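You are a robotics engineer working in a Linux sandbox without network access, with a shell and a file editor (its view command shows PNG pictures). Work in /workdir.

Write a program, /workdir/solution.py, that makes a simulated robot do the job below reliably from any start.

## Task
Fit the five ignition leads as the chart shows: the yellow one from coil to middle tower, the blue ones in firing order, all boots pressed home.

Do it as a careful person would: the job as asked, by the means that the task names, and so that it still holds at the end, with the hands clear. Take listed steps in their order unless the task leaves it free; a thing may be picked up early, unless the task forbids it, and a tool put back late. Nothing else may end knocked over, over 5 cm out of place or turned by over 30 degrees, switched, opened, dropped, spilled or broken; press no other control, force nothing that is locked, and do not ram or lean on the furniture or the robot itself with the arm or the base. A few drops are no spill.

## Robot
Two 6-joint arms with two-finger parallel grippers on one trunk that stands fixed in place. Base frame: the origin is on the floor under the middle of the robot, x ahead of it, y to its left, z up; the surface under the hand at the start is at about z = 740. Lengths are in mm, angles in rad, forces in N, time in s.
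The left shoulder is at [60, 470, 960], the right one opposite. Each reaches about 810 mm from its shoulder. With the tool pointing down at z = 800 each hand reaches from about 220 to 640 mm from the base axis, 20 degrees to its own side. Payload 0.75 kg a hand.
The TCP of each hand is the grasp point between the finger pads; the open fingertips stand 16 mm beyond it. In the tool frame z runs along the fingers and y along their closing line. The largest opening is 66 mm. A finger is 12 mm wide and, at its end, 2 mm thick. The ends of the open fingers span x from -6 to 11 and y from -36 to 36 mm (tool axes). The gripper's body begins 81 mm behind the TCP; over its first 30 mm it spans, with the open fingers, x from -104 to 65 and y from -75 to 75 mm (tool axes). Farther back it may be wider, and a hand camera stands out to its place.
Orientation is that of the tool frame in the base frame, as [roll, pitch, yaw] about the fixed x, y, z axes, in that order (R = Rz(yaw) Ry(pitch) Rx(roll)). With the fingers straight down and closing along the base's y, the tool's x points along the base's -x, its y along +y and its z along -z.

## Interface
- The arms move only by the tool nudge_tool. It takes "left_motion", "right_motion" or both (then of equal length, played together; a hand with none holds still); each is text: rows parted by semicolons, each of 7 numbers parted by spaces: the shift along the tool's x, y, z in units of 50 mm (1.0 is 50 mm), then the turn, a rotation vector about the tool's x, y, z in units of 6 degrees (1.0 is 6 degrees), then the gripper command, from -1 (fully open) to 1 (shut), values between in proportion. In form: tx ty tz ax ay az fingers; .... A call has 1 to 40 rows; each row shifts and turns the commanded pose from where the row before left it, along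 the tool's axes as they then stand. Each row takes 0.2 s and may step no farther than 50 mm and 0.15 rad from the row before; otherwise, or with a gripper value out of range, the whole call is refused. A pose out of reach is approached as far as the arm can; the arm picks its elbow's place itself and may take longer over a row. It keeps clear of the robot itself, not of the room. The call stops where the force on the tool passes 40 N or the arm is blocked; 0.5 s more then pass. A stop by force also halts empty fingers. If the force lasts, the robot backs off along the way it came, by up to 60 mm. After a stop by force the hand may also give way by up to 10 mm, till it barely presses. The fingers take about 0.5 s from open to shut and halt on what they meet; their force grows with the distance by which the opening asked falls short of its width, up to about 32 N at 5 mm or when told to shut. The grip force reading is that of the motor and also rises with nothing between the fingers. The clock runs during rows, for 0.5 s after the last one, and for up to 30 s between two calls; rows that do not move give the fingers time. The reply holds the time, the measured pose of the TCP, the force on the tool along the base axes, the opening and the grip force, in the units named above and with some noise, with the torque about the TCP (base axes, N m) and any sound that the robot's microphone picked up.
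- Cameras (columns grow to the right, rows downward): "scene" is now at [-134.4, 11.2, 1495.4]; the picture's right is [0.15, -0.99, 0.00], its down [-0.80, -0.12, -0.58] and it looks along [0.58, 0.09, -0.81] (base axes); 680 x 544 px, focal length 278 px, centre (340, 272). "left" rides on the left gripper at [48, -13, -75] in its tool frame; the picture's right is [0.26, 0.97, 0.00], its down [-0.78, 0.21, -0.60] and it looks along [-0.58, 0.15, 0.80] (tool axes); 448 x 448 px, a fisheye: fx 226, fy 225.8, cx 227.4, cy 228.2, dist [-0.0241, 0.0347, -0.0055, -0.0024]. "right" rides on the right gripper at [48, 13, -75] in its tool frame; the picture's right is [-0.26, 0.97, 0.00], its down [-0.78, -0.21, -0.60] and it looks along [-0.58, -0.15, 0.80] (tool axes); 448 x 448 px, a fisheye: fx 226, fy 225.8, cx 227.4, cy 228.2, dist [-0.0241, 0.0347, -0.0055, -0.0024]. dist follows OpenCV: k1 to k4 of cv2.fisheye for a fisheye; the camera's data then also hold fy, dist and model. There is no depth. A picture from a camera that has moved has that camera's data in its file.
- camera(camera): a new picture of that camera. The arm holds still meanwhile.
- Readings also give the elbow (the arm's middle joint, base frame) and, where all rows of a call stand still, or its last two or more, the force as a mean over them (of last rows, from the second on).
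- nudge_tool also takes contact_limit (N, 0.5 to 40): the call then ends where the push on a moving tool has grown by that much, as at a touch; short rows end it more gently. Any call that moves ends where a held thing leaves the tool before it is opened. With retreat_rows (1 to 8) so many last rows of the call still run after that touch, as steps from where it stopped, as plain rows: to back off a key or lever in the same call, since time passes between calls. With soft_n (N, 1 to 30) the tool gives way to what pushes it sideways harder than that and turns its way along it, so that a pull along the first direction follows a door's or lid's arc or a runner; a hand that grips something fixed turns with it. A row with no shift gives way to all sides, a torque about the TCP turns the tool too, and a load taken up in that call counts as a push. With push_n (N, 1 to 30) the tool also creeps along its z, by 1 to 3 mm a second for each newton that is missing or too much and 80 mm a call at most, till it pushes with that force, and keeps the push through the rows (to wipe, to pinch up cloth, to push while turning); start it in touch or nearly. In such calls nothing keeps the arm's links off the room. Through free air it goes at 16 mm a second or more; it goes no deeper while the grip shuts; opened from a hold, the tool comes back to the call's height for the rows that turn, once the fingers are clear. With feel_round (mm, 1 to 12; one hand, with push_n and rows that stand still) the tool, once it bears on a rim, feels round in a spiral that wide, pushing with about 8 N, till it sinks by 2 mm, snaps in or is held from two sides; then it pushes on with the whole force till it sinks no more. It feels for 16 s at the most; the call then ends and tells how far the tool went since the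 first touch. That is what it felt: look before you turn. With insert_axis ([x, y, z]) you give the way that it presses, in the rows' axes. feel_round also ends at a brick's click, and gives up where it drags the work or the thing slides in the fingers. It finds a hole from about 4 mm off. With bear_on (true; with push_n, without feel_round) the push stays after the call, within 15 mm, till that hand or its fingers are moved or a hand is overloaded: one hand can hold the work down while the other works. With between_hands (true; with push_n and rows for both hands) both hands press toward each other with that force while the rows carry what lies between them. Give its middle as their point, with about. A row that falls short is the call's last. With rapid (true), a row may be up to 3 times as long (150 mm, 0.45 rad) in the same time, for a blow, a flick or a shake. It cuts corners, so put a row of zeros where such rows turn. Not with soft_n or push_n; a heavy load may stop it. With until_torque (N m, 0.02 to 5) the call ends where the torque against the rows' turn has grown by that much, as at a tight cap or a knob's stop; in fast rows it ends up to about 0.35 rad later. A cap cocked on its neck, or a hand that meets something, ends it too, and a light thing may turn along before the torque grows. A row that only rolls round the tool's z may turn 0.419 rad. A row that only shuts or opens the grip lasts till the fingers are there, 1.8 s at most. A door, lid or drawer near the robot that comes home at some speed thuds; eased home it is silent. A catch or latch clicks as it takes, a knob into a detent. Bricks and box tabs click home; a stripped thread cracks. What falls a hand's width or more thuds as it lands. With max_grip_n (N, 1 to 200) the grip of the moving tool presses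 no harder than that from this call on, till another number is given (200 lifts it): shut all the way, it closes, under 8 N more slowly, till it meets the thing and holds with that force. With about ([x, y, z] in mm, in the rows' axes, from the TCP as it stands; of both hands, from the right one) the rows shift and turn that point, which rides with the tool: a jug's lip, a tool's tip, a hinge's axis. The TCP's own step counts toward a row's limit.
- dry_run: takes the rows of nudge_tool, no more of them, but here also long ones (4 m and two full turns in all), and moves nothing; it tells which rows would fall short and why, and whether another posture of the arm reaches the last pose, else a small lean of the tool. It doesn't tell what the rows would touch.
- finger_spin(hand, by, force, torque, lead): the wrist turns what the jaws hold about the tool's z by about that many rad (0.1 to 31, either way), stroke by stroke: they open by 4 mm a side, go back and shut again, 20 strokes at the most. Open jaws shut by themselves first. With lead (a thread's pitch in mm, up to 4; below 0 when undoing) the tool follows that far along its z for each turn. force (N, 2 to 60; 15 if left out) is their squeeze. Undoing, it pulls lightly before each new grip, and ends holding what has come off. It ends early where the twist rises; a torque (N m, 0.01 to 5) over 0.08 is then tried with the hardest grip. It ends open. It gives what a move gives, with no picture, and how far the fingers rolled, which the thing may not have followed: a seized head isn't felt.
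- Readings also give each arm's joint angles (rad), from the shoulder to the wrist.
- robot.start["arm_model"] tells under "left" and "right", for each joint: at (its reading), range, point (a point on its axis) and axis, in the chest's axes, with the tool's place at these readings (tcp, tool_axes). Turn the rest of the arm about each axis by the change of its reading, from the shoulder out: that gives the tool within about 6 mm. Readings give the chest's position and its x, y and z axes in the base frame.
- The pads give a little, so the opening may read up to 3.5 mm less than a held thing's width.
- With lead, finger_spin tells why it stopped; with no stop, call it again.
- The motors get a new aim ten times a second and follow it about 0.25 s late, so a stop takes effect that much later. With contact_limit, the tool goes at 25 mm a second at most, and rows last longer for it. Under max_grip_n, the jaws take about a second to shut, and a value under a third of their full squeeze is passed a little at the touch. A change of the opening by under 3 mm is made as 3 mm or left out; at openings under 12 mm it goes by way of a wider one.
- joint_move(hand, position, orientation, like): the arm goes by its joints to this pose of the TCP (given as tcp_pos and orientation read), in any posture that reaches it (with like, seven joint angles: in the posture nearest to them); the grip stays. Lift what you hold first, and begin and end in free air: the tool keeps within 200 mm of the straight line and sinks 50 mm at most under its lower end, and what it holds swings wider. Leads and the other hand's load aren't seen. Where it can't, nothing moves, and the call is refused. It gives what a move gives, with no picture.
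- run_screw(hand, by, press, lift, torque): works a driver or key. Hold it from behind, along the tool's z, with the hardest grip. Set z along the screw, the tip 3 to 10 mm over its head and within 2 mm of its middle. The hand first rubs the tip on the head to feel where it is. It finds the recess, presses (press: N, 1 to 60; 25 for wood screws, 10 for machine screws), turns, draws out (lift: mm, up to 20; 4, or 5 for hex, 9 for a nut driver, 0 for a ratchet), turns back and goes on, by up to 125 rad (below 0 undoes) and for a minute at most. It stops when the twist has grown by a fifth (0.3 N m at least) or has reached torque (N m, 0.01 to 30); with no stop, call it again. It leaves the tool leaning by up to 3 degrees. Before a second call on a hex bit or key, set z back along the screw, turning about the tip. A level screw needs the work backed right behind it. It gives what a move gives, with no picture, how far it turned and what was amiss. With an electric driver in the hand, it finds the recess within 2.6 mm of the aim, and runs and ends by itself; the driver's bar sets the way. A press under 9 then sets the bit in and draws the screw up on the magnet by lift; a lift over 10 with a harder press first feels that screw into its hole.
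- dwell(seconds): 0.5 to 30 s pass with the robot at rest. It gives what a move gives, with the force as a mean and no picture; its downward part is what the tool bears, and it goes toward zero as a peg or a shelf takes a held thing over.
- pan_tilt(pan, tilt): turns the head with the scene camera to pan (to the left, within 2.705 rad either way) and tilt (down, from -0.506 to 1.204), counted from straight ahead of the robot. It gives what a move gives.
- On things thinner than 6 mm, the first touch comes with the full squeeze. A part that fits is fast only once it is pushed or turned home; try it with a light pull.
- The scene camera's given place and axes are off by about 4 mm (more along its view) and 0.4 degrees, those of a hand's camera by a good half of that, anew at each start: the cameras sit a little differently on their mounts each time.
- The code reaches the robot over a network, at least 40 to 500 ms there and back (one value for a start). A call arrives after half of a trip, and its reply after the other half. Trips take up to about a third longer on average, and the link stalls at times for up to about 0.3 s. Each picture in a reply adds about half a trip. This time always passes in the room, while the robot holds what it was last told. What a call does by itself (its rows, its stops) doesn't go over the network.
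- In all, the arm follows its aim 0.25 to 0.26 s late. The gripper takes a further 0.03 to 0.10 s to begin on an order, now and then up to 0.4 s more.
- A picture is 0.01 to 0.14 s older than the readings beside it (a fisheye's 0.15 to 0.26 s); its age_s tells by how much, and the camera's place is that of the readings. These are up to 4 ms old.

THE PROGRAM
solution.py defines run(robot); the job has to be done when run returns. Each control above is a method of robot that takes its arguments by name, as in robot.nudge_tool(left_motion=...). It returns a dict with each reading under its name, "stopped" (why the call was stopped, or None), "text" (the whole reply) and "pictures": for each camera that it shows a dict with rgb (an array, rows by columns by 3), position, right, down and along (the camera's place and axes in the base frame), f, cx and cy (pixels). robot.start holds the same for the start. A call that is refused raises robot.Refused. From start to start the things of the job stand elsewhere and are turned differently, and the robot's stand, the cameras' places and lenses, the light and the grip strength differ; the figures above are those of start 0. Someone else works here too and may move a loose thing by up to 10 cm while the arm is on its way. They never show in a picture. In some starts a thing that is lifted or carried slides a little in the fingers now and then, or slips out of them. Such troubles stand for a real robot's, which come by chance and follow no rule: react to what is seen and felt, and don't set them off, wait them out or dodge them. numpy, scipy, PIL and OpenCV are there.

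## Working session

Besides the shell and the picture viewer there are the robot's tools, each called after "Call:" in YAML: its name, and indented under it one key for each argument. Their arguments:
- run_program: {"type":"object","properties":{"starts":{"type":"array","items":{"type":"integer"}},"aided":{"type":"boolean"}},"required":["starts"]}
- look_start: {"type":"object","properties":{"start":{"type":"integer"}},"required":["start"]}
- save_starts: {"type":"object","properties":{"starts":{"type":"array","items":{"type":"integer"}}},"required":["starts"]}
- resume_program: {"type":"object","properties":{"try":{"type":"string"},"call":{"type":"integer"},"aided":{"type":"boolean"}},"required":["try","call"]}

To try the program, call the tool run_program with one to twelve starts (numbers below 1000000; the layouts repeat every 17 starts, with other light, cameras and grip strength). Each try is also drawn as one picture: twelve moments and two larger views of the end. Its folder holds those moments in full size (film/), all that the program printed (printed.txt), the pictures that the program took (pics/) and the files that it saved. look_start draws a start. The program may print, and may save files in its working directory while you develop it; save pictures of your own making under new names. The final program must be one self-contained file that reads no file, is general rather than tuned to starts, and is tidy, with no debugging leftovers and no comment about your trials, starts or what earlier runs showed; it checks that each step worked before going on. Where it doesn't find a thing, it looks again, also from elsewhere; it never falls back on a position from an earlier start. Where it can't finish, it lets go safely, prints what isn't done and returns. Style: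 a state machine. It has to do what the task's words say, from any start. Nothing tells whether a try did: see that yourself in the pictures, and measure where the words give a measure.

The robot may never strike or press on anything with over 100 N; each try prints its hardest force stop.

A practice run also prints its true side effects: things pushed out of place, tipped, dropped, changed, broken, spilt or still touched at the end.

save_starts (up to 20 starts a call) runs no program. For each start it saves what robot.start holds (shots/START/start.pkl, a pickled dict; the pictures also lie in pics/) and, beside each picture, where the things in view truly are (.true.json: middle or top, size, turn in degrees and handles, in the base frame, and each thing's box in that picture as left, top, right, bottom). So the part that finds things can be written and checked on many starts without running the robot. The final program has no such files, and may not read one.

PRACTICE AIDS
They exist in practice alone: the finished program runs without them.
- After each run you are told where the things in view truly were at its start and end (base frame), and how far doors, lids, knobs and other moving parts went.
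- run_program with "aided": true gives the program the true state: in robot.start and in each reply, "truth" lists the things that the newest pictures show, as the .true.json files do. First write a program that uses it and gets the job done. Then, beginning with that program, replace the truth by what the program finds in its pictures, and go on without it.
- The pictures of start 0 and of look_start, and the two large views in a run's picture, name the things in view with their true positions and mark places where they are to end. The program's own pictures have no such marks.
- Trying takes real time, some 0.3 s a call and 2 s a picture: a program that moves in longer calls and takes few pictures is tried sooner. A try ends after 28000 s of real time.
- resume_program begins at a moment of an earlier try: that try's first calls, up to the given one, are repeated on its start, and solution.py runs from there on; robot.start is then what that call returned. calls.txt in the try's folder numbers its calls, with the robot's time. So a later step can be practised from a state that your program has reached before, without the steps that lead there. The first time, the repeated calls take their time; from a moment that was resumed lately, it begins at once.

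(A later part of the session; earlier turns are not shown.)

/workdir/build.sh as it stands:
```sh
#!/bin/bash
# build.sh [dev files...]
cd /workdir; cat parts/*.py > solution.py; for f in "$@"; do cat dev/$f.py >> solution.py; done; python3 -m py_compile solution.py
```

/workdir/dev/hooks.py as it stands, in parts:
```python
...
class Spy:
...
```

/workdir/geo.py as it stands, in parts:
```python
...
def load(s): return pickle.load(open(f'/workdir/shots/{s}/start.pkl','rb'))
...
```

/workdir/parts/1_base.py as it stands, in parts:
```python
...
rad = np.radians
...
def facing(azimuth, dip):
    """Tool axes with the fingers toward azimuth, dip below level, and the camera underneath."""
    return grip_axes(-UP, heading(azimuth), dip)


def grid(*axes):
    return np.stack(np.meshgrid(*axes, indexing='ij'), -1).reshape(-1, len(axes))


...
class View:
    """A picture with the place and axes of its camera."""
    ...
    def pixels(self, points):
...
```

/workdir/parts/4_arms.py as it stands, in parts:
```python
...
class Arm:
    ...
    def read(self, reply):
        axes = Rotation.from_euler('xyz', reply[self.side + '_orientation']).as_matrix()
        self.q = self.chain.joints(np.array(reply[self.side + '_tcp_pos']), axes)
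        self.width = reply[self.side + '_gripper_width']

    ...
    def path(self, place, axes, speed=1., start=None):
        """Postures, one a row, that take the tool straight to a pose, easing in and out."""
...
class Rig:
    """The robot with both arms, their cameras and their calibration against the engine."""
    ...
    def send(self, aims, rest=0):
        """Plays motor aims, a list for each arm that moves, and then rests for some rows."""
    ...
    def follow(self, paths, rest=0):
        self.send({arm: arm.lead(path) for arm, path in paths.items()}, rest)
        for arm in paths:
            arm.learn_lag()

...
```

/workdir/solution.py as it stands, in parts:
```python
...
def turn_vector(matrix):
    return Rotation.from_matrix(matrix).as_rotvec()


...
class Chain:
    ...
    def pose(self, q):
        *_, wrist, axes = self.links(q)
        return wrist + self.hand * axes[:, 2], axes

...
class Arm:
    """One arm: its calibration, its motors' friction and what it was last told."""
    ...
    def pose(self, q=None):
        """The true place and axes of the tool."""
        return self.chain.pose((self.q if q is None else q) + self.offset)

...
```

Call:
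run_program:
  starts: [1,3]
  aided: true

```text
start 1: the program ran to its end; ended at 232 s after 135 calls; force stops 0; side effects: none; picture: runs/011_start1/film.png
truly, at the start (base frame, mm): blue plug lead middle [283.0, -73.0, 744.0]; plug boot middle [274.0, 208.0, 749.0], turned -178.0 degrees; tower boot middle [292.0, -347.0, 748.0], turned -178.0 degrees; blue plug lead middle [342.0, 12.0, 744.0]; plug boot middle [376.0, 251.0, 749.0], turned 173.0 degrees; tower boot middle [308.0, -220.0, 748.0], turned 172.0 degrees; blue plug lead middle [358.0, -104.0, 744.0]; plug boot middle [383.0, 136.0, 749.0], turned 169.0 degrees; tower boot middle [351.0, -337.0, 748.0], turned 178.0 degrees; blue plug lead middle [418.0, 141.0, 745.0]; plug boot middle [409.0, 337.0, 749.0], turned -177.0 degrees; tower boot middle [426.0, -47.0, 748.0], turned -177.0 degrees; yellow coil lead middle [412.0, -332.0, 745.0]; tower boot middle [411.0, -188.0, 748.0], turned -180.0 degrees; tower boot middle [413.0, -476.0, 748.0], turned -180.0 degrees
truly, at the end (base frame, mm): blue plug lead middle [283.0, -73.0, 744.0]; plug boot middle [274.0, 208.0, 749.0], turned -178.0 degrees; tower boot middle [292.0, -347.0, 748.0], turned -178.0 degrees; blue plug lead middle [342.0, 12.0, 744.0]; plug boot middle [376.0, 251.0, 749.0], turned 173.0 degrees; tower boot middle [308.0, -220.0, 748.0], turned 172.0 degrees; blue plug lead middle [358.0, -104.0, 744.0]; plug boot middle [383.0, 136.0, 749.0], turned 169.0 degrees; tower boot middle [351.0, -337.0, 748.0], turned 178.0 degrees; blue plug lead middle [418.0, 141.0, 745.0]; plug boot middle [409.0, 337.0, 749.0], turned -177.0 degrees; tower boot middle [426.0, -47.0, 748.0], turned -177.0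 degrees; yellow coil lead middle [412.0, -332.0, 745.0]; tower boot middle [411.0, -188.0, 748.0], turned -180.0 degrees; tower boot middle [413.0, -476.0, 748.0], turned -180.0 degrees; wiring chart middle [782.0, 75.0, 873.0], turned -74.0 degrees
.17 -0.  ] K 155.20584794868307
2 de [-0.03 -0.06  0.33  0.33 -0.21 -0.45] dF [ 3.63 -5.03  0.99] dT [0.22 0.05 0.25] dtau [ 0.98 -1.13 -2.2  -0.37 -0.93  0.  ] K 379.7293217275483
3 de [0.02 0.01 0.01 0.11 0.11 0.11] dF [ 2.13 -2.09  0.29] dT [ 0.08  0.01 -0.02] dtau [ 0.18 -0.44 -1.   -0.19 -0.37 -0.  ] K 94.87682254730997
4 de [0.   0.   0.   0.   0.17 0.  ] dF [ 0.79 -0.72  0.39] dT [ 0.02 -0.02  0.  ] dtau [ 0.04 -0.32 -0.46 -0.09 -0.13  0.  ] K 42.345682275409054
5 de [ 0.02  0.04 -0.22  0.76  0.33 -0.9 ] dF [ 5.96 -6.14  0.76] dT [-0.04  0.17  0.09] dtau [ 0.63 -1.21 -2.83 -0.53 -1.08  0.  ] K 1.5188880683558257e-14
right [(2.5, 1.9, 1.5), (-1.3, 0.1, -5.2), (0.4, -0.5, -2.2), (-0.2, -1.9, -3.2), (-1.1, -0.4, -1.6)] [ 0.17  1.79  0.13  0.11  0.29 -0.6  -0.12 -0.2  -0.64  0.34 -0.04 -0.14]
right [(-0.7, -0.2, -0.9), (-0.1, 0.2, -0.2)] [ 0.19  1.79  0.01  0.56  0.25 -0.07 -0.12 -0.2  -0.52  0.34 -0.04 -0.14]
right [(0.7, 1.2, 2.6), (0.7, -0.7, 1.6), (0.0, -1.1, -0.9), (-0.2, -0.8, -1.8), (-0.3, 0.4, 0.1)] [ 0.09  1.71  0.12  0.46  0.29 -0.53 -0.15 -0.46 -0.69  0.41 -0.04 -0.54]
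right [(-0.2, 0.1, -1.4), (0.2, 1.5, 1.5), (0.6, 1.2, 1.9), (0.1, -1.8, 0.1), (-1.2, -1.9, -2.7)] [ 0.24  1.91  0.15 -0.22  0.31 -0.17 -0.12 -0.54 -0.37  0.2   0.03  0.3 ]
right [(-1.3, 0.5, -1.7), (0.7, -1.2, 0.6), (-0.3, 0.6, 1.4), (0.3, -0.5, 0.2)] [-0.04  1.83  0.21  0.09  0.27 -0.5   0.03 -0.71 -0.37  0.51 -0.06 -0.01]
right [(-0.6, 0.7, -1.5), (0.0, -0.4, 2.9), (0.4, 0.2, -1.3), (0.6, -0.1, -1.2), (0.7, -1.2, -1.2)] [ 0.1   1.9   0.26  0.45  0.12 -0.38 -0.19 -0.43 -0.65  0.36  0.1  -0.7 ]
0 de [ 0.19 -0.    0.   -0.   -0.01 -0.01] dF [-0.78 -3.08 -0.91] dT [ 0.23 -0.02  0.37] dtau [-1.21  0.67  1.11  0.2   0.59  0.  ] K 371.0473111063263
1 de [-0.05  1.61  0.05  0.1  -0.24 -0.1 ] dF [-10.21 -11.06   7.64] dT [0.14 0.05 0.15] dtau [-2.11 -3.22  1.78  0.23  2.45  0.  ] K 114.82188940381197
2 de [-0.04  0.01  0.62 -0.17 -0.03  0.17] dF [5.21 3.35 0.37] dT [ 0.37 -0.02  0.63] dtau [-0.   -0.58 -1.89 -0.53 -0.67 -0.  ] K 173.94080655745563
3 de [0.   0.   0.   0.06 0.   0.  ] dF [ 0.06 -0.2   0.1 ] dT [ 0.07 -0.04  0.  ] dtau [-0.11 -0.05 -0.   -0.01  0.04 -0.  ] K 12.321579953561216
4 de [0.   0.   0.   0.   0.01 0.  ] dF [ 0.06 -0.27  0.15] dT [-0.02 -0.03  0.  ] dtau [-0.14 -0.07 -0.01 -0.02  0.06 -0.  ] K -296.32423621432355
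5 de [0.   0.   0.   0.   0.   0.22] dF [-0.04  0.02  0.  ] dT [ 0.01 -0.01  0.  ] dtau [ 0.02  0.    0.    0.   -0.    0.  ] K -7.42034411205135e-17

start 3: the program ran to its end; ended at 227 s after 130 calls; force stops 0; side effects: none; picture: runs/011_start3/film.png
truly, at the start (base frame, mm): blue plug lead middle [352.0, -140.0, 744.0]; plug boot middle [340.0, 140.0, 749.0], turned -177.0 degrees; tower boot middle [366.0, -414.0, 748.0], turned -176.0 degrees; blue plug lead middle [367.0, 92.0, 744.0]; plug boot middle [369.0, 333.0, 749.0], turned 180.0 degrees; tower boot middle [365.0, -142.0, 748.0], turned 180.0 degrees; blue plug lead middle [424.0, -84.0, 745.0]; plug boot middle [431.0, 155.0, 749.0], turned 171.0 degrees; tower boot middle [472.0, -310.0, 749.0], turned -165.0 degrees; blue plug lead middle [484.0, 129.0, 745.0]; plug boot middle [509.0, 323.0, 749.0], turned 173.0 degrees; tower boot middle [461.0, -59.0, 748.0], turned 173.0 degrees; yellow coil lead middle [466.0, -336.0, 745.0]; tower boot middle [446.0, -193.0, 748.0], turned -171.0 degrees; tower boot middle [486.0, -478.0, 748.0], turned -172.0 degrees
truly, at the end (base frame, mm): blue plug lead middle [352.0, -140.0, 744.0]; plug boot middle [340.0, 140.0, 749.0], turned -177.0 degrees; tower boot middle [366.0, -414.0, 748.0], turned -176.0 degrees; blue plug lead middle [367.0, 92.0, 744.0]; plug boot middle [369.0, 333.0, 749.0], turned 180.0 degrees; tower boot middle [365.0, -142.0, 748.0], turned 180.0 degrees; blue plug lead middle [424.0, -84.0, 745.0]; plug boot middle [431.0, 155.0, 749.0], turned 171.0 degrees; tower boot middle [472.0, -310.0, 749.0], turned -165.0 degrees; blue plug lead middle [484.0, 129.0, 745.0]; plug boot middle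 [509.0, 323.0, 749.0], turned 173.0 degrees; tower boot middle [461.0, -59.0, 748.0], turned 173.0 degrees; yellow coil lead middle [466.0, -336.0, 745.0]; tower boot middle [446.0, -193.0, 748.0], turned -171.0 degrees; tower boot middle [486.0, -478.0, 748.0], turned -172.0 degrees
2 -3.28  1.45  0.04  1.9  -0.  ] K 105.5130408053082
2 de [-0.02 -0.05  0.59  0.67 -0.04 -0.48] dF [ 9.64 -8.06  1.52] dT [-0.12  0.05 -0.08] dtau [ 0.34 -2.01 -4.04 -0.65 -1.58 -0.  ] K 393.6985418081016
3 de [0.   0.   0.   0.04 0.   0.  ] dF [ 0.04  0.06 -0.06] dT [0.05 0.05 0.02] dtau [-0.05  0.04  0.03  0.    0.01  0.  ] K -1.342055337731125
4 de [0.   0.   0.   0.   0.21 0.  ] dF [ 0.23 -0.04 -0.24] dT [ 0.03  0.01 -0.03] dtau [-0.07  0.14  0.04  0.    0.   -0.  ] K -0.8033411456833667
5 de [0.   0.   0.   0.   0.   0.04] dF [ 0.06 -0.38  0.05] dT [ 0.01 -0.03  0.01] dtau [ 0.17 -0.06 -0.1  -0.   -0.08 -0.  ] K 1.3608828251983782e-15
right [(-0.6, 0.1, -2.4), (0.3, -1.2, 0.3), (0.1, -0.7, 0.2), (-1.4, 1.1, -3.5), (-0.7, 0.5, -1.7)] [ 0.16  0.98  0.66  0.36 -0.26  0.15 -0.21 -0.4  -0.11  0.32 -0.53  0.04]
right [(0.4, -0.9, -2.8), (-0.4, -1.1, -2.9), (-0.2, -1.1, -2.7), (-0.3, -0.5, -1.3), (-0.1, 0.6, -0.9)] [ 0.04  2.15  0.55  0.48  0.25 -0.1  -0.23 -0.4  -0.26  0.55 -0.53 -0.22]
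right [(0.0, 0.4, -0.5)] [ 0.04  2.15  0.55  1.    0.18 -0.1  -0.28 -0.34 -0.41  0.55 -0.53 -0.72]
right [(1.9, 1.0, 3.5), (-0.8, -0.2, 0.9), (2.6, 3.6, 2.8), (0.8, 0.7, -0.7), (0.0, -0.3, -0.1)] [-0.03  2.13 -0.21  0.39 -0.1  -0.74 -0.34 -0.23 -0.78  1.04 -0.65 -0.4 ]
right [(-1.0, -0.5, 0.2), (-0.9, 0.3, 0.3), (-0.8, 0.1, 0.3), (0.3, 0.1, 0.3)] [ 0.21  2.13 -0.2   0.58  0.48  0.06 -0.23 -0.28 -0.78  1.18 -0.2   0.07]
right [(-0.9, -2.3, -0.6), (0.5, -0.3, 0.5), (-1.3, 0.6, 0.7), (0.4, 1.7, 1.0), (-0.3, 0.2, -0.4)] [ 0.36  1.91  0.25  0.56  0.44 -0.02 -0.17 -0.48 -0.87  0.44  0.13 -0.39]
0 de [ 0.34 -0.02  0.04 -0.01 -0.03 -0.01] dF [-0.05 -0.67  0.02] dT [-0.15  0.07 -0.14] dtau [-0.33  0.02  0.13 -0.01  0.13  0.  ] K 56.28636770426079
1 de [ 0.01  1.69 -0.08  0.23  0.12 -0.24] dF [-8.07 -6.25  8.46] dT [ 0.04  0.12 -0.17] dtau [-0.89 -4.15 -0.12 -0.22  1.44 -0.  ] K 140.34696816001127
2 de [ 0.02  0.03  0.49  0.    0.19 -0.06] dF [8.95 6.87 0.  ] dT [ 0.22 -0.16  0.34] dtau [ 0.95 -0.81 -3.21 -0.62 -1.68  0.  ] K 378.61975612966734
3 de [0.   0.   0.   0.09 0.   0.  ] dF [ 0.11 -0.08 -0.19] dT [ 0.04 -0.01  0.03] dtau [-0.07  0.11  0.06  0.01  0.01  0.  ] K -4.155310686912953
4 de [0.   0.   0.   0.   0.22 0.  ] dF [3.71 4.15 0.36] dT [-0.09  0.15 -0.19] dtau [ 1.06 -0.61 -1.7  -0.26 -0.95 -0.  ] K 248.8710817011127
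5 de [-0.01  0.01 -0.02  0.01  0.    0.24] dF [-3.77 -3.68 -0.45] dT [ 0.07 -0.02  0.21] dtau [-0.8   0.64  1.66  0.29  0.87  0.  ] K -1.8807039487164868e-14
```

```bash
cd /workdir; head -32 runs/011_start1/printed.txt | cut -c1-230; head -12 runs/011_start3/printed.txt | cut -c1-230; grep -n "\[.*\] \['" runs/011_start*/printed.txt | head
```

```text
[ 511. -178.    0.    0.]
left 0 11 max px 0.52 miss [ 4.56 -1.7   5.  ] [ 537.83 -176.51   -0.13    0.03] [ 0.09 -0.13 -0.09 -0.74 -0.6  -0.62] [-0.04 -0.01 -0.22] [-0.   -0.01  0.01] 0.4s
left 1 10 max px 0.36 miss [-3.2  -6.12  1.43] [ 529.7  -179.72   -0.19    0.  ] [-0.01 -0.15 -0.08 -0.37 -0.62 -2.18] [-0.02  0.04 -0.5 ] [-0.03 -0.03  0.02] 0.3s
left 2 6 max px 0.26 miss [-0.38 -0.66 -2.12] [ 527.42 -179.89   -0.34    0.  ] [-0.03 -0.07 -0.11 -0.28 -0.59 -2.25] [ 1.08 -0.26 -1.94] [-0.01  0.05  0.02] 0.0s
left 3 5 max px 0.91 miss [ -3.38   0.59 -11.51] [ 527.07 -179.11   -0.62    0.  ] [ 0.01 -0.09  0.07 -0.21 -0.51 -2.14] [ 0.39 -0.13 -2.29] [ 0.02 -0.1   0.02] 0.1s
left 4 9 max px 0.42 miss [ 1.62 -2.01  4.34] [ 526.89 -178.19   -0.64    0.  ] [ 0.01  0.02 -0.08 -0.29 -0.32 -2.11] [ 1.12  0.44 -2.9 ] [ 0.11 -0.19  0.01] 0.1s
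right 0 13 max px 0.36 miss [2.18 7.27 2.08] [ 529.55 -175.9    -0.64    0.01] [-1.29 -0.15 -0.03  4.44 -1.36 -2.38] [ 0.05 -0.89 -0.1 ] [-0.1   0.   -0.01] 0.7s
right 1 10 max px 0.48 miss [-0.13  0.82 -5.57] [ 528.   -176.8    -0.61    0.  ] [-1.3  -0.26 -0.11  4.31 -0.96 -2.22] [ 0.38 -0.57  0.97] [-0.31  0.02 -0.01] 0.3s
right 2 7 max px 0.24 miss [-0.9   0.52  0.48] [ 527.86 -176.61   -1.06    0.  ] [-1.34 -0.3   0.06  4.41 -1.15 -2.26] [-0.07 -0.35  0.93] [-0.25  0.09 -0.02] 0.1s
right 3 6 max px 0.24 miss [-3.44 -0.87 -0.6 ] [ 526.58 -177.13   -0.89    0.  ] [-1.4  -0.36  0.41  4.39 -1.08 -2.08] [-0.54  0.97 -0.54] [-0.39 -0.13 -0.04] 0.1s
right 4 5 max px 0.44 miss [ 0.16 -1.11 -0.74] [ 526.62 -177.01   -0.88    0.  ] [-1.37 -0.3   0.35  4.36 -1.05 -2.05] [-0.51  0.72 -0.65] [-0.45 -0.17 -0.04] 0.1s
left [(-1.2, -2.4, 0.3), (1.1, -0.4, 0.4), (0.6, -0.4, -0.0)] [ 0.01  0.53  0.37 -0.03 -0.24 -1.09 -0.02 -0.59 -0.2   0.67 -0.17 -0.61]
left [(0.5, 1.1, 0.4), (0.6, 0.9, 0.7), (-0.2, 0.8, -0.0), (0.1, 0.3, -1.1), (-0.4, -1.0, -1.4)] [ 0.01  0.66  0.4   0.55 -0.32  0.08 -0.12 -0.57 -0.18  0.27 -0.17 -0.41]
left [(0.4, 0.7, 1.1), (0.4, -0.1, 0.4)] [ 0.01  0.66  0.14  0.12 -0.07 -0.58 -0.12 -0.63 -0.09  0.89 -0.17  0.03]
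left [(2.2, -0.2, -2.1), (-1.1, -0.6, -3.9), (0.5, 1.5, -1.6), (0.3, 0.7, 0.3), (-2.1, -0.4, -3.7)] [-0.07  1.65  0.14  0.68  0.03 -0.73 -0.13 -0.45 -0.59  0.91 -0.24 -0.29]
left [(-0.1, 0.4, 1.3), (-0.9, 0.6, -0.0), (-0.9, 1.5, -0.9), (0.0, 0.1, 0.7)] [ 0.03  1.49  0.67 -0.    0.04  0.92 -0.13 -0.78 -0.58 -0.52 -0.12  0.12]
left [(-0.6, -2.1, 0.3), (-1.2, 1.1, -3.9), (0.3, -0.4, -0.7), (1.6, -1.2, 2.4), (-0.2, 0.5, -0.3)] [ 0.03  1.65  0.01  0.64 -0.01 -0.23 -0.2  -0.75 -0.27 -0.13 -0.25  0.44]
0 de [ 0.15 -0.01  0.02 -0.21 -0.04  0.09] dF [-2.33  3.6  -0.5 ] dT [-0.14  0.04 -0.24] dtau [-0.8   0.67  1.45  0.23  0.67  0.  ] K 314.6777099547547
1 de [ 0.02  1.73 -0.11  0.29  0.2  -0.37] dF [-3.01  1.4   8.48] dT [ 0.51 -0.04  0.55] dtau [ 0.47 -4.7  -2.17 -0.45  0.17 -0.  ] K 155.20584794868307
2 de [-0.03 -0.06  0.33  0.33 -0.21 -0.45] dF [ 3.63 -5.03  0.99] dT [0.22 0.05 0.25] dtau [ 0.98 -1.13 -2.2  -0.37 -0.93  0.  ] K 379.7293217275483
3 de [0.02 0.01 0.01 0.11 0.11 0.11] dF [ 2.13 -2.09  0.29] dT [ 0.08  0.01 -0.02] dtau [ 0.18 -0.44 -1.   -0.19 -0.37 -0.  ] K 94.87682254730997
4 de [0.   0.   0.   0.   0.17 0.  ] dF [ 0.79 -0.72  0.39] dT [ 0.02 -0.02  0.  ] dtau [ 0.04 -0.32 -0.46 -0.09 -0.13  0.  ] K 42.345682275409054
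5 de [ 0.02  0.04 -0.22  0.76  0.33 -0.9 ] dF [ 5.96 -6.14  0.76] dT [-0.04  0.17  0.09] dtau [ 0.63 -1.21 -2.83 -0.53 -1.08  0.  ] K 1.5188880683558257e-14
right [(2.5, 1.9, 1.5), (-1.3, 0.1, -5.2), (0.4, -0.5, -2.2), (-0.2, -1.9, -3.2), (-1.1, -0.4, -1.6)] [ 0.17  1.79  0.13  0.11  0.29 -0.6  -0.12 -0.2  -0.64  0.34 -0.04 -0.14]
right [(-0.7, -0.2, -0.9), (-0.1, 0.2, -0.2)] [ 0.19  1.79  0.01  0.56  0.25 -0.07 -0.12 -0.2  -0.52  0.34 -0.04 -0.14]
right [(0.7, 1.2, 2.6), (0.7, -0.7, 1.6), (0.0, -1.1, -0.9), (-0.2, -0.8, -1.8), (-0.3, 0.4, 0.1)] [ 0.09  1.71  0.12  0.46  0.29 -0.53 -0.15 -0.46 -0.69  0.41 -0.04 -0.54]
right [(-0.2, 0.1, -1.4), (0.2, 1.5, 1.5), (0.6, 1.2, 1.9), (0.1, -1.8, 0.1), (-1.2, -1.9, -2.7)] [ 0.24  1.91  0.15 -0.22  0.31 -0.17 -0.12 -0.54 -0.37  0.2   0.03  0.3 ]
right [(-1.3, 0.5, -1.7), (0.7, -1.2, 0.6), (-0.3, 0.6, 1.4), (0.3, -0.5, 0.2)] [-0.04  1.83  0.21  0.09  0.27 -0.5   0.03 -0.71 -0.37  0.51 -0.06 -0.01]
right [(-0.6, 0.7, -1.5), (0.0, -0.4, 2.9), (0.4, 0.2, -1.3), (0.6, -0.1, -1.2), (0.7, -1.2, -1.2)] [ 0.1   1.9   0.26  0.45  0.12 -0.38 -0.19 -0.43 -0.65  0.36  0.1  -0.7 ]
0 de [ 0.19 -0.    0.   -0.   -0.01 -0.01] dF [-0.78 -3.08 -0.91] dT [ 0.23 -0.02  0.37] dtau [-1.21  0.67  1.11  0.2   0.59  0.  ] K 371.0473111063263
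1 de [-0.05  1.61  0.05  0.1  -0.24 -0.1 ] dF [-10.21 -11.06   7.64] dT [0.14 0.05 0.15] dtau [-2.11 -3.22  1.78  0.23  2.45  0.  ] K 114.82188940381197
2 de [-0.04  0.01  0.62 -0.17 -0.03  0.17] dF [5.21 3.35 0.37] dT [ 0.37 -0.02  0.63] dtau [-0.   -0.58 -1.89 -0.53 -0.67 -0.  ] K 173.94080655745563
[ 582. -178.    0.    0.]
left 0 11 max px 0.34 miss [-2.    5.23 -1.03] [ 575.12 -181.93    0.07    0.  ] [-0.02  0.11  0.08 -0.89  1.4  -0.17] [ 0.02 -0.    0.12] [-0.02  0.01  0.  ] 0.4s
left 1 10 max px 0.52 miss [-5.23 -0.55 -8.5 ] [ 566.82 -180.16    0.06    0.  ] [-0.01 -0.02 -0.04 -0.29  2.49 -0.12] [ 0.39 -0.04  0.24] [-0.01 -0.01  0.  ] 0.3s
left 2 6 max px 0.22 miss [ 2.44  0.3  -0.27] [ 564.84 -180.      0.21    0.  ] [-0.04  0.03 -0.12 -0.3   2.63 -0.29] [ 1.14 -0.27 -0.84] [0.07 0.06 0.  ] 0.1s
left 3 3 max px 0.82 miss [-1.42 -1.69 -1.29] [ 564.75 -178.56    0.01    0.  ] [ 0.03  0.01  0.04 -0.21  2.8  -0.13] [ 0.44  0.7  -1.24] [ 0.08 -0.13 -0.01] 0.1s
left 4 9 max px 0.38 miss [1.25 0.11 1.6 ] [ 565.69 -178.4     0.06    0.  ] [ 0.01  0.17 -0.19 -0.26  2.84 -0.21] [ 0.27  1.21 -1.23] [ 0.12 -0.16 -0.02] 0.1s
right 0 13 max px 0.57 miss [-3.68  1.07  2.52] [ 566.93 -177.78   -0.08    0.  ] [ 1.29 -0.1  -0.08 -2.37  1.13  1.95] [ 0.05  0.72 -0.35] [ 0.07 -0.01  0.01] 0.7s
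right 1 10 max px 0.40 miss [ 0.78  3.14 -9.91] [ 569.88 -176.     -0.16    0.01] [ 1.14  0.01 -0.13 -2.21  1.01  1.49] [-1.61  1.55 -0.55] [ 0.16 -0.12 -0.02] 0.4s
right 2 6 max px 0.35 miss [-1.01  2.2   1.87] [ 569.98 -175.97   -0.17    0.01] [ 1.2  -0.01 -0.1  -2.2   1.09  1.52] [-1.98  1.3  -0.33] [ 0.17 -0.27 -0.02] 0.1s
right 3 6 max px 0.33 miss [-1.71  3.83  0.57] [ 570.12 -176.3     0.      0.01] [ 1.26  0.02 -0.23 -2.2   1.11  1.49] [-2.05  0.1  -0.12] [ 0.17 -0.14  0.  ] 0.1s
right 4 5 max px 0.21 miss [ 1.06 -1.04  1.07] [ 569.23 -176.95    0.14    0.01] [ 1.2  -0.02 -0.12 -2.16  1.15  1.54] [-2.04  0.43 -0.84] [ 0.17 -0.11 -0.  ] 0.1s
left [(-2.1, -0.8, -4.0), (0.0, -0.4, 0.0)] [ 0.1   0.49  0.25  0.93  0.2  -0.15 -0.12 -0.31 -0.57  0.49 -0.11 -0.78]
```

```bash
cd /workdir; cat > dev/x2.py <<'E'
def run(robot):
    robot=Spy(robot); rig=Rig(robot)
    rig.follow({a:a.path(np.array([300,380*a.sign,1050.]),facing(0,rad(90))) for a in rig.arms})
    R=facing(rad(-8),rad(42))
    rig.follow({rig.left:rig.left.path(np.array([525,140,920.]),R),rig.right:rig.right.path(np.array([525,-140,920.]),R)})
    base={a:a.q-a.lag.mean(0) for a in rig.arms}; amp=rad([.7,2,1.3,1.2,1.2,1.2]); rec=[]
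    def step(u,rest=0):
        rig.send({a:[base[a]+amp*u] for a in rig.arms},rest); rec.append([(a.aim.copy(),a.q.copy(),np.array(robot.last[a.side+'_joint angles'])) for a in rig.arms])
    tri=np.r_[np.linspace(0,1,9),np.linspace(1,-1,25)[1:],np.linspace(-1,1,25)[1:]]
    for u in tri: step(u)
    rng=np.random.default_rng(0)
    for k in range(14):
        u=rng.uniform(-1.1,1.1,6); step(u); step(u); step(u,5)
    pickle.dump(rec,open('log.pkl','wb'))
E
./build.sh hooks x2
```

```text
(no output)
```

Call:
run_program:
  starts: [1]

```text
start 1: the program ran to its end; ended at 104 s after 101 calls; force stops 0; side effects: none; picture: runs/012_start1/film.png
truly, at the start (base frame, mm): blue plug lead middle [283.0, -73.0, 744.0]; plug boot middle [274.0, 208.0, 749.0], turned -178.0 degrees; tower boot middle [292.0, -347.0, 748.0], turned -178.0 degrees; blue plug lead middle [342.0, 12.0, 744.0]; plug boot middle [376.0, 251.0, 749.0], turned 173.0 degrees; tower boot middle [308.0, -220.0, 748.0], turned 172.0 degrees; blue plug lead middle [358.0, -104.0, 744.0]; plug boot middle [383.0, 136.0, 749.0], turned 169.0 degrees; tower boot middle [351.0, -337.0, 748.0], turned 178.0 degrees; blue plug lead middle [418.0, 141.0, 745.0]; plug boot middle [409.0, 337.0, 749.0], turned -177.0 degrees; tower boot middle [426.0, -47.0, 748.0], turned -177.0 degrees; yellow coil lead middle [412.0, -332.0, 745.0]; tower boot middle [411.0, -188.0, 748.0], turned -180.0 degrees; tower boot middle [413.0, -476.0, 748.0], turned -180.0 degrees
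truly, at the end (base frame, mm): blue plug lead middle [283.0, -73.0, 744.0]; plug boot middle [274.0, 208.0, 749.0], turned -178.0 degrees; tower boot middle [292.0, -347.0, 748.0], turned -178.0 degrees; blue plug lead middle [342.0, 12.0, 744.0]; plug boot middle [376.0, 251.0, 749.0], turned 173.0 degrees; tower boot middle [308.0, -220.0, 748.0], turned 172.0 degrees; blue plug lead middle [358.0, -104.0, 744.0]; plug boot middle [383.0, 136.0, 749.0], turned 169.0 degrees; tower boot middle [351.0, -337.0, 748.0], turned 178.0 degrees; blue plug lead middle [418.0, 141.0, 745.0]; plug boot middle [409.0, 337.0, 749.0], turned -177.0 degrees; tower boot middle [426.0, -47.0, 748.0], turned -177.0 degrees; yellow coil lead middle [412.0, -332.0, 745.0]; tower boot middle [411.0, -188.0, 748.0], turned -180.0 degrees; tower boot middle [413.0, -476.0, 748.0], turned -180.0 degrees; wiring chart middle [782.0, 75.0, 873.0], turned -74.0 degrees
```

```bash
cd /workdir; python3 -c "import matplotlib" ; python3 - <<'E'
import pickle,numpy as np,cv2
np.set_printoptions(precision=2,suppress=True,linewidth=220)
rec=pickle.load(open('runs/012_start1/log.pkl','rb'))
im=np.full((1200,1800,3),255,np.uint8)
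for a in range(2):
  A=np.degrees([r[a][0] for r in rec]); Q=np.degrees([r[a][1] for r in rec]); JQ=np.degrees([r[a][2][[0,1,3,4,5,6]] for r in rec])
  print('ik-vs-read',(Q-JQ).mean(0),(Q-JQ).std(0))
  for j in range(6):
    ox,oy=(j%3)*600+300,(a*2+j//3)*300+150; m=A[:57,j].mean(); s=min(130/np.abs(A[:,j]-m).max(),200)
    pt=lambda k:(int(ox+2*s*(A[k,j]-m)),int(oy-s*(Q[k,j]-m)))
    cv2.line(im,(ox-260,oy+130),(ox+260,oy-130),(200,200,200))
    for k in range(56): cv2.line(im,pt(k),pt(k+1),(255,0,0) if A[k+1,j]>A[k,j] else (0,0,255)); cv2.circle(im,pt(k),2,(0,0,0),-1)
    for k in range(57,len(rec),3): cv2.circle(im,pt(k),3,(0,160,0),1); cv2.circle(im,pt(k+2),2,(0,160,0),-1)
    cv2.putText(im,'%s j%d amp %.1f'%('LR'[a],j,np.abs(A[:,j]-m).max()),(ox-280,oy-120),0,.6,(0,0,0))
  print(np.c_[(A[57::3]-A[56:-1:3])[:,1:3],(Q-A)[57::3,1:3],(Q[58::3]-Q[57::3])[:,1:3],(Q[59::3]-Q[58::3])[:,1:3]])
cv2.imwrite('view/a.png',im)
E
```

```text
ik-vs-read [-0.   -0.01  0.02 -0.11 -0.02  0.16] [0.04 0.04 0.06 0.11 0.08 0.1 ]
[[-3.01 -2.61  1.48  0.68  0.02 -0.22  0.    0.  ]
 [ 2.02  1.44 -0.47 -0.19 -0.06  0.17  0.    0.  ]
 [-3.06  0.53  1.72 -0.59 -0.05  0.07  0.    0.  ]
 [ 1.71 -2.01 -0.01  0.37 -0.03 -0.02  0.    0.  ]
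 [-0.17  2.77  0.13 -0.29  0.01  0.07  0.    0.  ]
 [ 0.02 -2.47  0.11  0.61  0.   -0.04  0.    0.  ]
 [ 2.2   2.28 -0.72 -0.07  0.08 -0.02  0.01 -0.08]
 [-2.43 -1.55  1.69  0.28 -0.04 -0.03  0.    0.  ]
 [ 2.18  1.13 -0.51 -0.08  0.01  0.27  0.    0.  ]
 [-3.   -0.96  1.34  0.86 -0.01  0.01  0.    0.  ]
 [ 0.21 -1.03  1.15  0.63 -0.02  0.01  0.    0.  ]
 [ 3.27  0.78 -0.81  0.09  0.11  0.06  0.    0.  ]
 [ 0.05  0.39 -0.61 -0.04 -0.01  0.01  0.    0.  ]
 [-2.18  0.74  1.55 -0.08 -0.03  0.05  0.    0.  ]]
ik-vs-read [ 0.01  0.   -0.04 -0.04  0.01  0.08] [0.04 0.05 0.07 0.07 0.06 0.08]
[[-3.01 -2.61  1.63  0.56 -0.05 -0.    0.    0.  ]
 [ 2.02  1.44 -0.45 -0.71  0.04  0.14  0.    0.  ]
 [-3.06  0.53  2.05 -1.06  0.    0.    0.    0.  ]
 [ 1.71 -2.01  0.31  0.08 -0.03 -0.17  0.    0.  ]
 [-0.17  2.77  0.41 -0.81  0.01  0.04  0.    0.  ]
 [ 0.02 -2.47  0.44  0.1   0.01  0.04 -0.01 -0.01]
 [ 2.2   2.28 -0.51 -0.76  0.01  0.12 -0.03 -0.01]
 [-2.43 -1.55  1.96  0.08 -0.03  0.01  0.    0.  ]
 [ 2.18  1.13 -0.24 -0.48 -0.    0.04  0.    0.  ]
 [-3.   -0.96  2.05  0.03 -0.01  0.01  0.    0.  ]
 [ 0.21 -1.03  1.89 -0.15 -0.05  0.    0.    0.  ]
 [ 3.27  0.78 -0.58 -0.61  0.01  0.09  0.    0.  ]
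 [ 0.05  0.39 -0.34 -0.98 -0.    0.03  0.    0.  ]
 [-2.18  0.74  1.77 -0.15 -0.07  0.06  0.    0.  ]]Traceback (most recent call last):
  File "<string>", line 1, in <module>
    import matplotlib
ModuleNotFoundError: No module named 'matplotlib'
```

View /workdir/view/a.png

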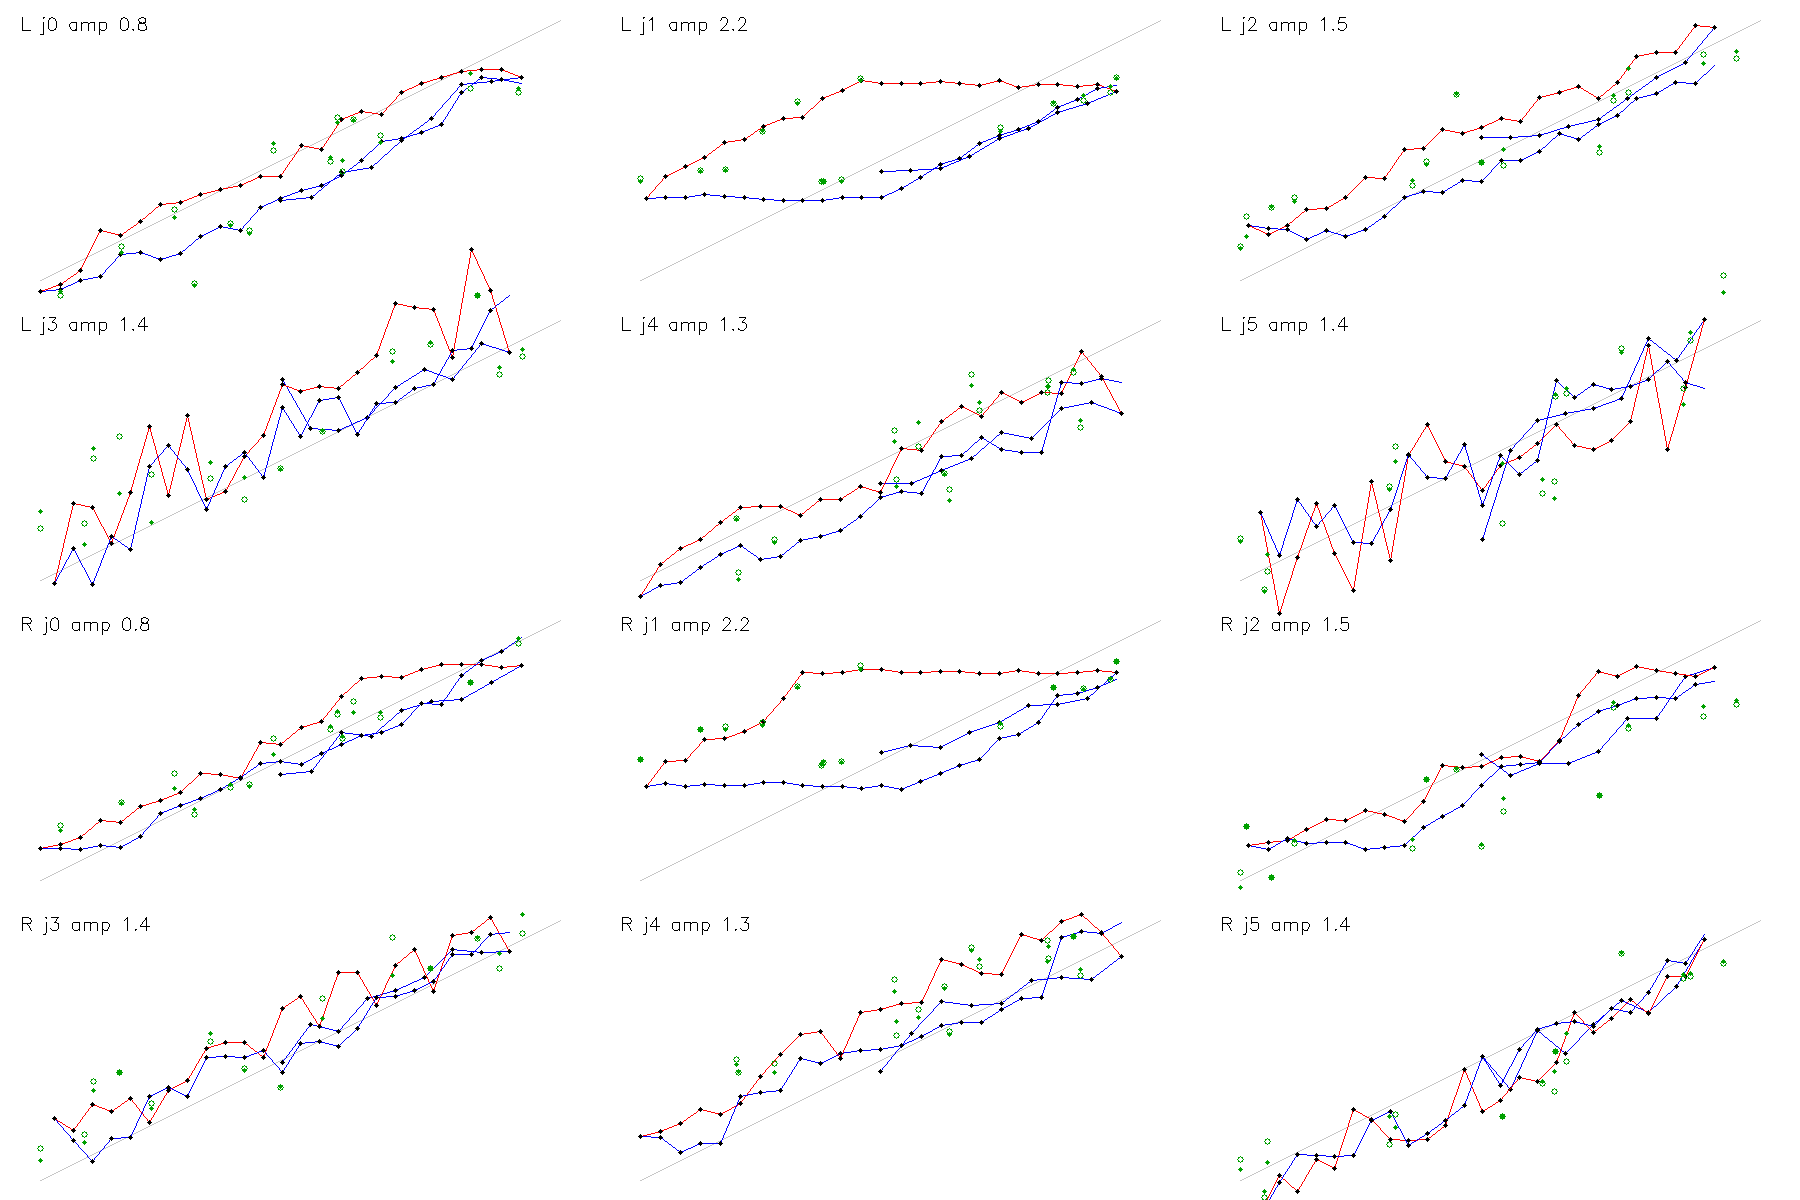

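```bash
cd /workdir; tail -5 runs/012_start1/calls.txt | cut -c1-400; python3 - <<'E'
import pickle,numpy as np,sys
sys.path.insert(0,'.')
from solution import *
rec=pickle.load(open('runs/012_start1/log.pkl','rb')); st=pickle.load(open('shots/1/start.pkl','rb'))
for a,h in enumerate(('left','right')):
  c=Arm(h,st).chain
  A=np.array([r[a][0] for r in rec]); Q=np.array([r[a][1] for r in rec]); e=np.degrees(Q-A)
  dn=np.arange(12,30); up=64-dn
  print('corr',[np.corrcoef(e[dn,j],e[up,j])[0,1].round(2) for j in range(6)])
  for k in range(36,57):
    (p,R),(p2,R2)=c.pose(A[k]),c.pose(Q[k])
    print(k,p,p2-p,np.degrees(turn_vector(R2@R.T)),Rotation.from_matrix(R).as_euler('xyz')*100,(Rotation.from_matrix(R2).as_euler('xyz')-Rotation.from_matrix(R).as_euler('xyz'))*100)
E
```

```text
97 99.0 s nudge_tool
98 100.8 s nudge_tool
99 101.6 s nudge_tool
100 102.4 s nudge_tool
101 104.2 s nudge_tool
corr [np.float64(0.27), np.float64(0.66), np.float64(0.55), np.float64(0.17), np.float64(0.6), np.float64(0.25)]
36 [530.87 131.91 943.53] [ 0.23  0.59 -7.13] [0.31 0.48 0.08] [-310.84   88.71  300.07] [-0.66 -0.91 -0.37]
37 [530.03 132.15 940.93] [ 0.27  0.25 -5.23] [-0.04  0.64  0.17] [-311.05   88.19  300.13] [ 0.35 -1.09  0.57]
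38 [529.18 132.39 938.34] [ 0.82  0.01 -2.94] [-0.36  0.5   0.07] [-311.26   87.67  300.19] [ 1.16 -0.77  1.01]
39 [528.32 132.65 935.75] [ 1.28  0.15 -0.95] [-0.48  0.21  0.06] [-311.47   87.16  300.25] [ 1.37 -0.26  1.15]
40 [527.46 132.91 933.17] [1.34 0.39 0.63] [-0.53 -0.08  0.13] [-311.69   86.65  300.31] [1.39 0.25 1.29]
41 [526.58 133.18 930.59] [ 1.12 -0.08  2.21] [-0.69 -0.06  0.03] [-311.91   86.13  300.37] [1.81 0.27 1.43]
42 [525.7  133.47 928.03] [ 2.   -0.07  4.17] [-0.83 -0.22  0.04] [-312.13   85.62  300.43] [2.13 0.58 1.67]
43 [524.8  133.76 925.47] [ 2.   -0.46  6.13] [-0.88 -0.51 -0.01] [-312.35   85.11  300.49] [2.15 1.09 1.61]
44 [523.9  134.06 922.91] [ 1.8  -0.66  7.59] [-0.84 -0.41 -0.12] [-312.58   84.61  300.54] [2.08 0.89 1.36]
45 [522.99 134.38 920.37] [ 1.91 -0.28  7.43] [-0.87 -0.52 -0.05] [-312.81   84.1   300.6 ] [2.11 1.1  1.5 ]
46 [522.07 134.7  917.83] [ 2.13 -0.9   7.57] [-0.96 -0.46 -0.17] [-313.04   83.59  300.66] [2.34 1.01 1.44]
47 [521.14 135.03 915.3 ] [2.26 0.07 7.  ] [-0.74 -0.43  0.04] [-313.27   83.09  300.72] [1.77 0.91 1.38]
48 [520.2  135.37 912.77] [ 2.4  -0.17  7.73] [-1.05 -0.63  0.21] [-313.5    82.58  300.78] [2.5  1.32 2.22]
49 [519.26 135.72 910.26] [ 2.44 -0.92  7.64] [-0.99 -0.58  0.14] [-313.74   82.08  300.84] [2.34 1.22 1.96]
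50 [518.3  136.08 907.75] [ 2.6  -1.18  7.75] [-1.09 -0.63  0.01] [-313.98   81.58  300.9 ] [2.58 1.32 1.9 ]
51 [517.34 136.46 905.24] [ 2.76 -1.56  8.46] [-1.16 -0.68 -0.14] [314.1   81.08 300.96] [-625.6     1.42    1.74]
52 [516.37 136.84 902.75] [ 2.63 -1.54  8.25] [-1.1  -0.68 -0.28] [313.86  80.58 301.02] [-625.76    1.42    1.38]
53 [515.39 137.23 900.26] [ 1.81 -0.73  7.44] [-0.82 -0.48  0.14] [313.61  80.09 301.08] [-626.41    1.01    1.62]
54 [514.4  137.63 897.79] [ 1.7  -1.33  7.61] [-0.93 -0.53  0.06] [313.37  79.59 301.14] [-626.17    1.11    1.66]
55 [513.41 138.04 895.32] [ 2.19 -1.44  7.88] [-0.99 -0.46  0.03] [313.12  79.1  301.2 ] [-626.02    1.      1.7 ]
56 [512.41 138.46 892.85] [ 2.29 -1.06  8.25] [-1.01 -0.45 -0.08] [312.87  78.6  301.26] [-625.97    1.      1.54]
corr [np.float64(-0.25), np.float64(0.72), np.float64(0.61), np.float64(-0.25), np.float64(0.2), np.float64(0.03)]
36 [ 532.93 -134.44  942.92] [ 0.27 -0.26 -8.32] [-0.81  0.55  0.17] [309.11  88.05 298.57] [ 2.39 -0.75  2.13]
37 [ 532.03 -134.67  940.37] [-0.13 -1.03 -6.77] [-0.7   0.65 -0.19] [309.56  87.64 298.7 ] [ 2.14 -0.94  1.3 ]
38 [ 531.12 -134.9   937.83] [ 0.08  0.4  -4.33] [-0.23  0.4  -0.25] [310.02  87.23 298.83] [ 0.78 -0.63  0.17]
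39 [ 530.2  -135.15  935.3 ] [ 0.8   0.85 -1.7 ] [-0.11  0.09 -0.12] [310.47  86.83 298.96] [ 0.33 -0.13  0.04]
40 [ 529.28 -135.4   932.77] [0.62 0.4  0.33] [-0.19  0.16 -0.13] [310.92  86.42 299.09] [ 0.58 -0.22  0.21]
41 [ 528.35 -135.67  930.25] [0.65 0.67 1.75] [-0.05  0.02 -0.01] [311.37  86.02 299.21] [ 0.13 -0.02  0.09]
42 [ 527.4  -135.94  927.74] [0.8  0.74 3.56] [ 0.02 -0.17  0.03] [311.82  85.62 299.33] [-0.12  0.28 -0.03]
43 [ 526.46 -136.23  925.23] [0.74 1.23 5.47] [ 0.25 -0.32  0.07] [312.27  85.22 299.45] [-0.77  0.48 -0.45]
44 [ 525.5  -136.52  922.73] [1.3  0.72 6.37] [ 0.42 -0.57 -0.04] [312.72  84.82 299.57] [-1.32  0.88 -1.07]
45 [ 524.53 -136.83  920.25] [1.27 0.13 7.75] [ 0.37 -0.51  0.11] [313.17  84.42 299.69] [-1.17  0.78 -0.69]
46 [ 523.56 -137.14  917.76] [1.64 0.54 8.74] [ 0.64 -0.66 -0.03] [313.62  84.03 299.8 ] [-1.92  0.97 -1.5 ]
47 [ 522.58 -137.47  915.29] [2.22 0.77 9.71] [ 0.71 -0.84 -0.05] [314.07  83.63 299.91] [-2.17  1.27 -1.71]
48 [ 521.59 -137.8   912.83] [1.81 0.6  9.07] [ 0.71 -0.72 -0.02] [-313.8    83.24  300.02] [626.2    1.06  -1.62]
49 [ 520.59 -138.15  910.37] [1.51 0.45 8.73] [ 0.84 -0.56 -0.04] [-313.35   82.85  300.12] [625.95   0.75  -1.82]
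50 [ 519.59 -138.5   907.92] [1.51 0.   6.78] [ 0.49 -0.44  0.07] [-312.9    82.46  300.23] [626.9    0.64  -0.93]
51 [ 518.58 -138.87  905.48] [1.42 0.77 8.12] [ 0.65 -0.58  0.08] [-312.45   82.07  300.33] [626.45   0.83  -1.23]
52 [ 517.56 -139.24  903.05] [1.94 0.64 7.85] [ 0.59 -0.56  0.18] [-312.     81.68  300.43] [-1.7   0.82 -0.93]
53 [ 516.53 -139.62  900.63] [0.87 0.02 5.27] [ 0.3  -0.28 -0.24] [-311.55   81.3   300.53] [-0.85  0.4  -1.03]
54 [ 515.5  -140.02  898.21] [1.4  0.92 7.49] [ 0.63 -0.55 -0.3 ] [-311.11   80.91  300.62] [-1.79  0.79 -1.82]
55 [ 514.46 -140.42  895.8 ] [1.24 1.22 7.7 ] [ 0.71 -0.49 -0.18] [-310.66   80.53  300.72] [-1.94  0.67 -1.72]
56 [ 513.41 -140.83  893.41] [1.49 1.63 8.39] [ 0.87 -0.62 -0.28] [-310.21   80.15  300.81] [-2.39  0.85 -2.21]
```

```bash
cd /workdir
cat > dev/lib.py <<'E'
import sys; sys.path.insert(0,'/workdir')
import glob,pickle,time
exec(''.join(open(f).read() for f in sorted(glob.glob('/workdir/parts/*.py'))))
np.set_printoptions(precision=2,suppress=True,linewidth=220)
def asview(d):
    v=View.__new__(View); v.__dict__.update(d); v.rgb=d['rgb'].astype(np.float32); return v
def log(run):
    L=pickle.load(open(glob.glob(f'/workdir/runs/{run}*/log.pkl')[0],'rb'))
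    for e in L:
        if 'view' in e: e['view']=asview(e['view'])
    return L
class Canvas:
    def __init__(s,v,k=2,at=None,half=(224,224),gain=1):
        s.v=v; s.k=k; c=np.array(v.rgb.shape[1::-1])/2 if at is None else v.pixels(np.array(at,float)); s.o=(c-half).astype(int)
        M=np.array([[k,0,-k*s.o[0]+(k-1)/2],[0,k,-k*s.o[1]+(k-1)/2]],float)
        s.im=cv2.warpAffine((255*(v.rgb/255)**(1/gain)).astype(np.uint8),M,(int(2*half[0]*k),int(2*half[1]*k)),flags=cv2.INTER_CUBIC)
    def px(s,P): return ((s.v.pixels(np.array(P,float))-s.o+.5)*s.k).astype(int)
    def dot(s,P,col=(0,255,0),r=2):
        for u in s.px(P).reshape(-1,2): cv2.circle(s.im,tuple(map(int,u)),r,col,-1)
    def line(s,a,b,col=(0,255,0)): cv2.polylines(s.im,[s.px(np.linspace(a,b,8))],False,col)
    def text(s,t): cv2.putText(s.im,t,(3,14),0,.45,(0,0,0),3); cv2.putText(s.im,t,(3,14),0,.45,(255,255,0),1)
def sheet(ims,cols,name='a'):
    ims=[getattr(i,'im',i) for i in ims]; H=max(i.shape[0] for i in ims); W=max(i.shape[1] for i in ims)
    ims=[cv2.copyMakeBorder(i,0,H-i.shape[0],0,W-i.shape[1],0) for i in ims]
    while len(ims)%cols: ims.append(ims[0]*0)
    cv2.imwrite(f'/workdir/view/{name}.png',np.vstack([np.hstack(ims[i:i+cols]) for i in range(0,len(ims),cols)])[...,::-1])
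E
cd dev; python3 - <<'E'
from lib import *
L=[e for e in log('011_start1') if e['tag']=='grip']; ims=[]
for i,e in enumerate(L):
    p,R=e['pose']; c=Canvas(e['view'],3 if i<2 else 4,p+R@(-10,0,-70),(150,150) if i<2 else (112,112),gain=2)
    for lo,hi,col in (((-25,-75,-111),(25,75,-81),(0,255,0)),((25,-35,-111),(65,10,-70),(255,0,0)),((-111,-25,-125),(-25,25,-81),(0,255,255)),((-6,-13,0),(11,13,16),(255,255,0))):
        G=grid(*zip(lo,hi))
        for a in G:
            for b in G:
                if (a!=b).sum()==1: c.line(p+R@a,p+R@b,col)
    ims.append(c)
sheet(ims,2)
E
```

```text
(no output)
```

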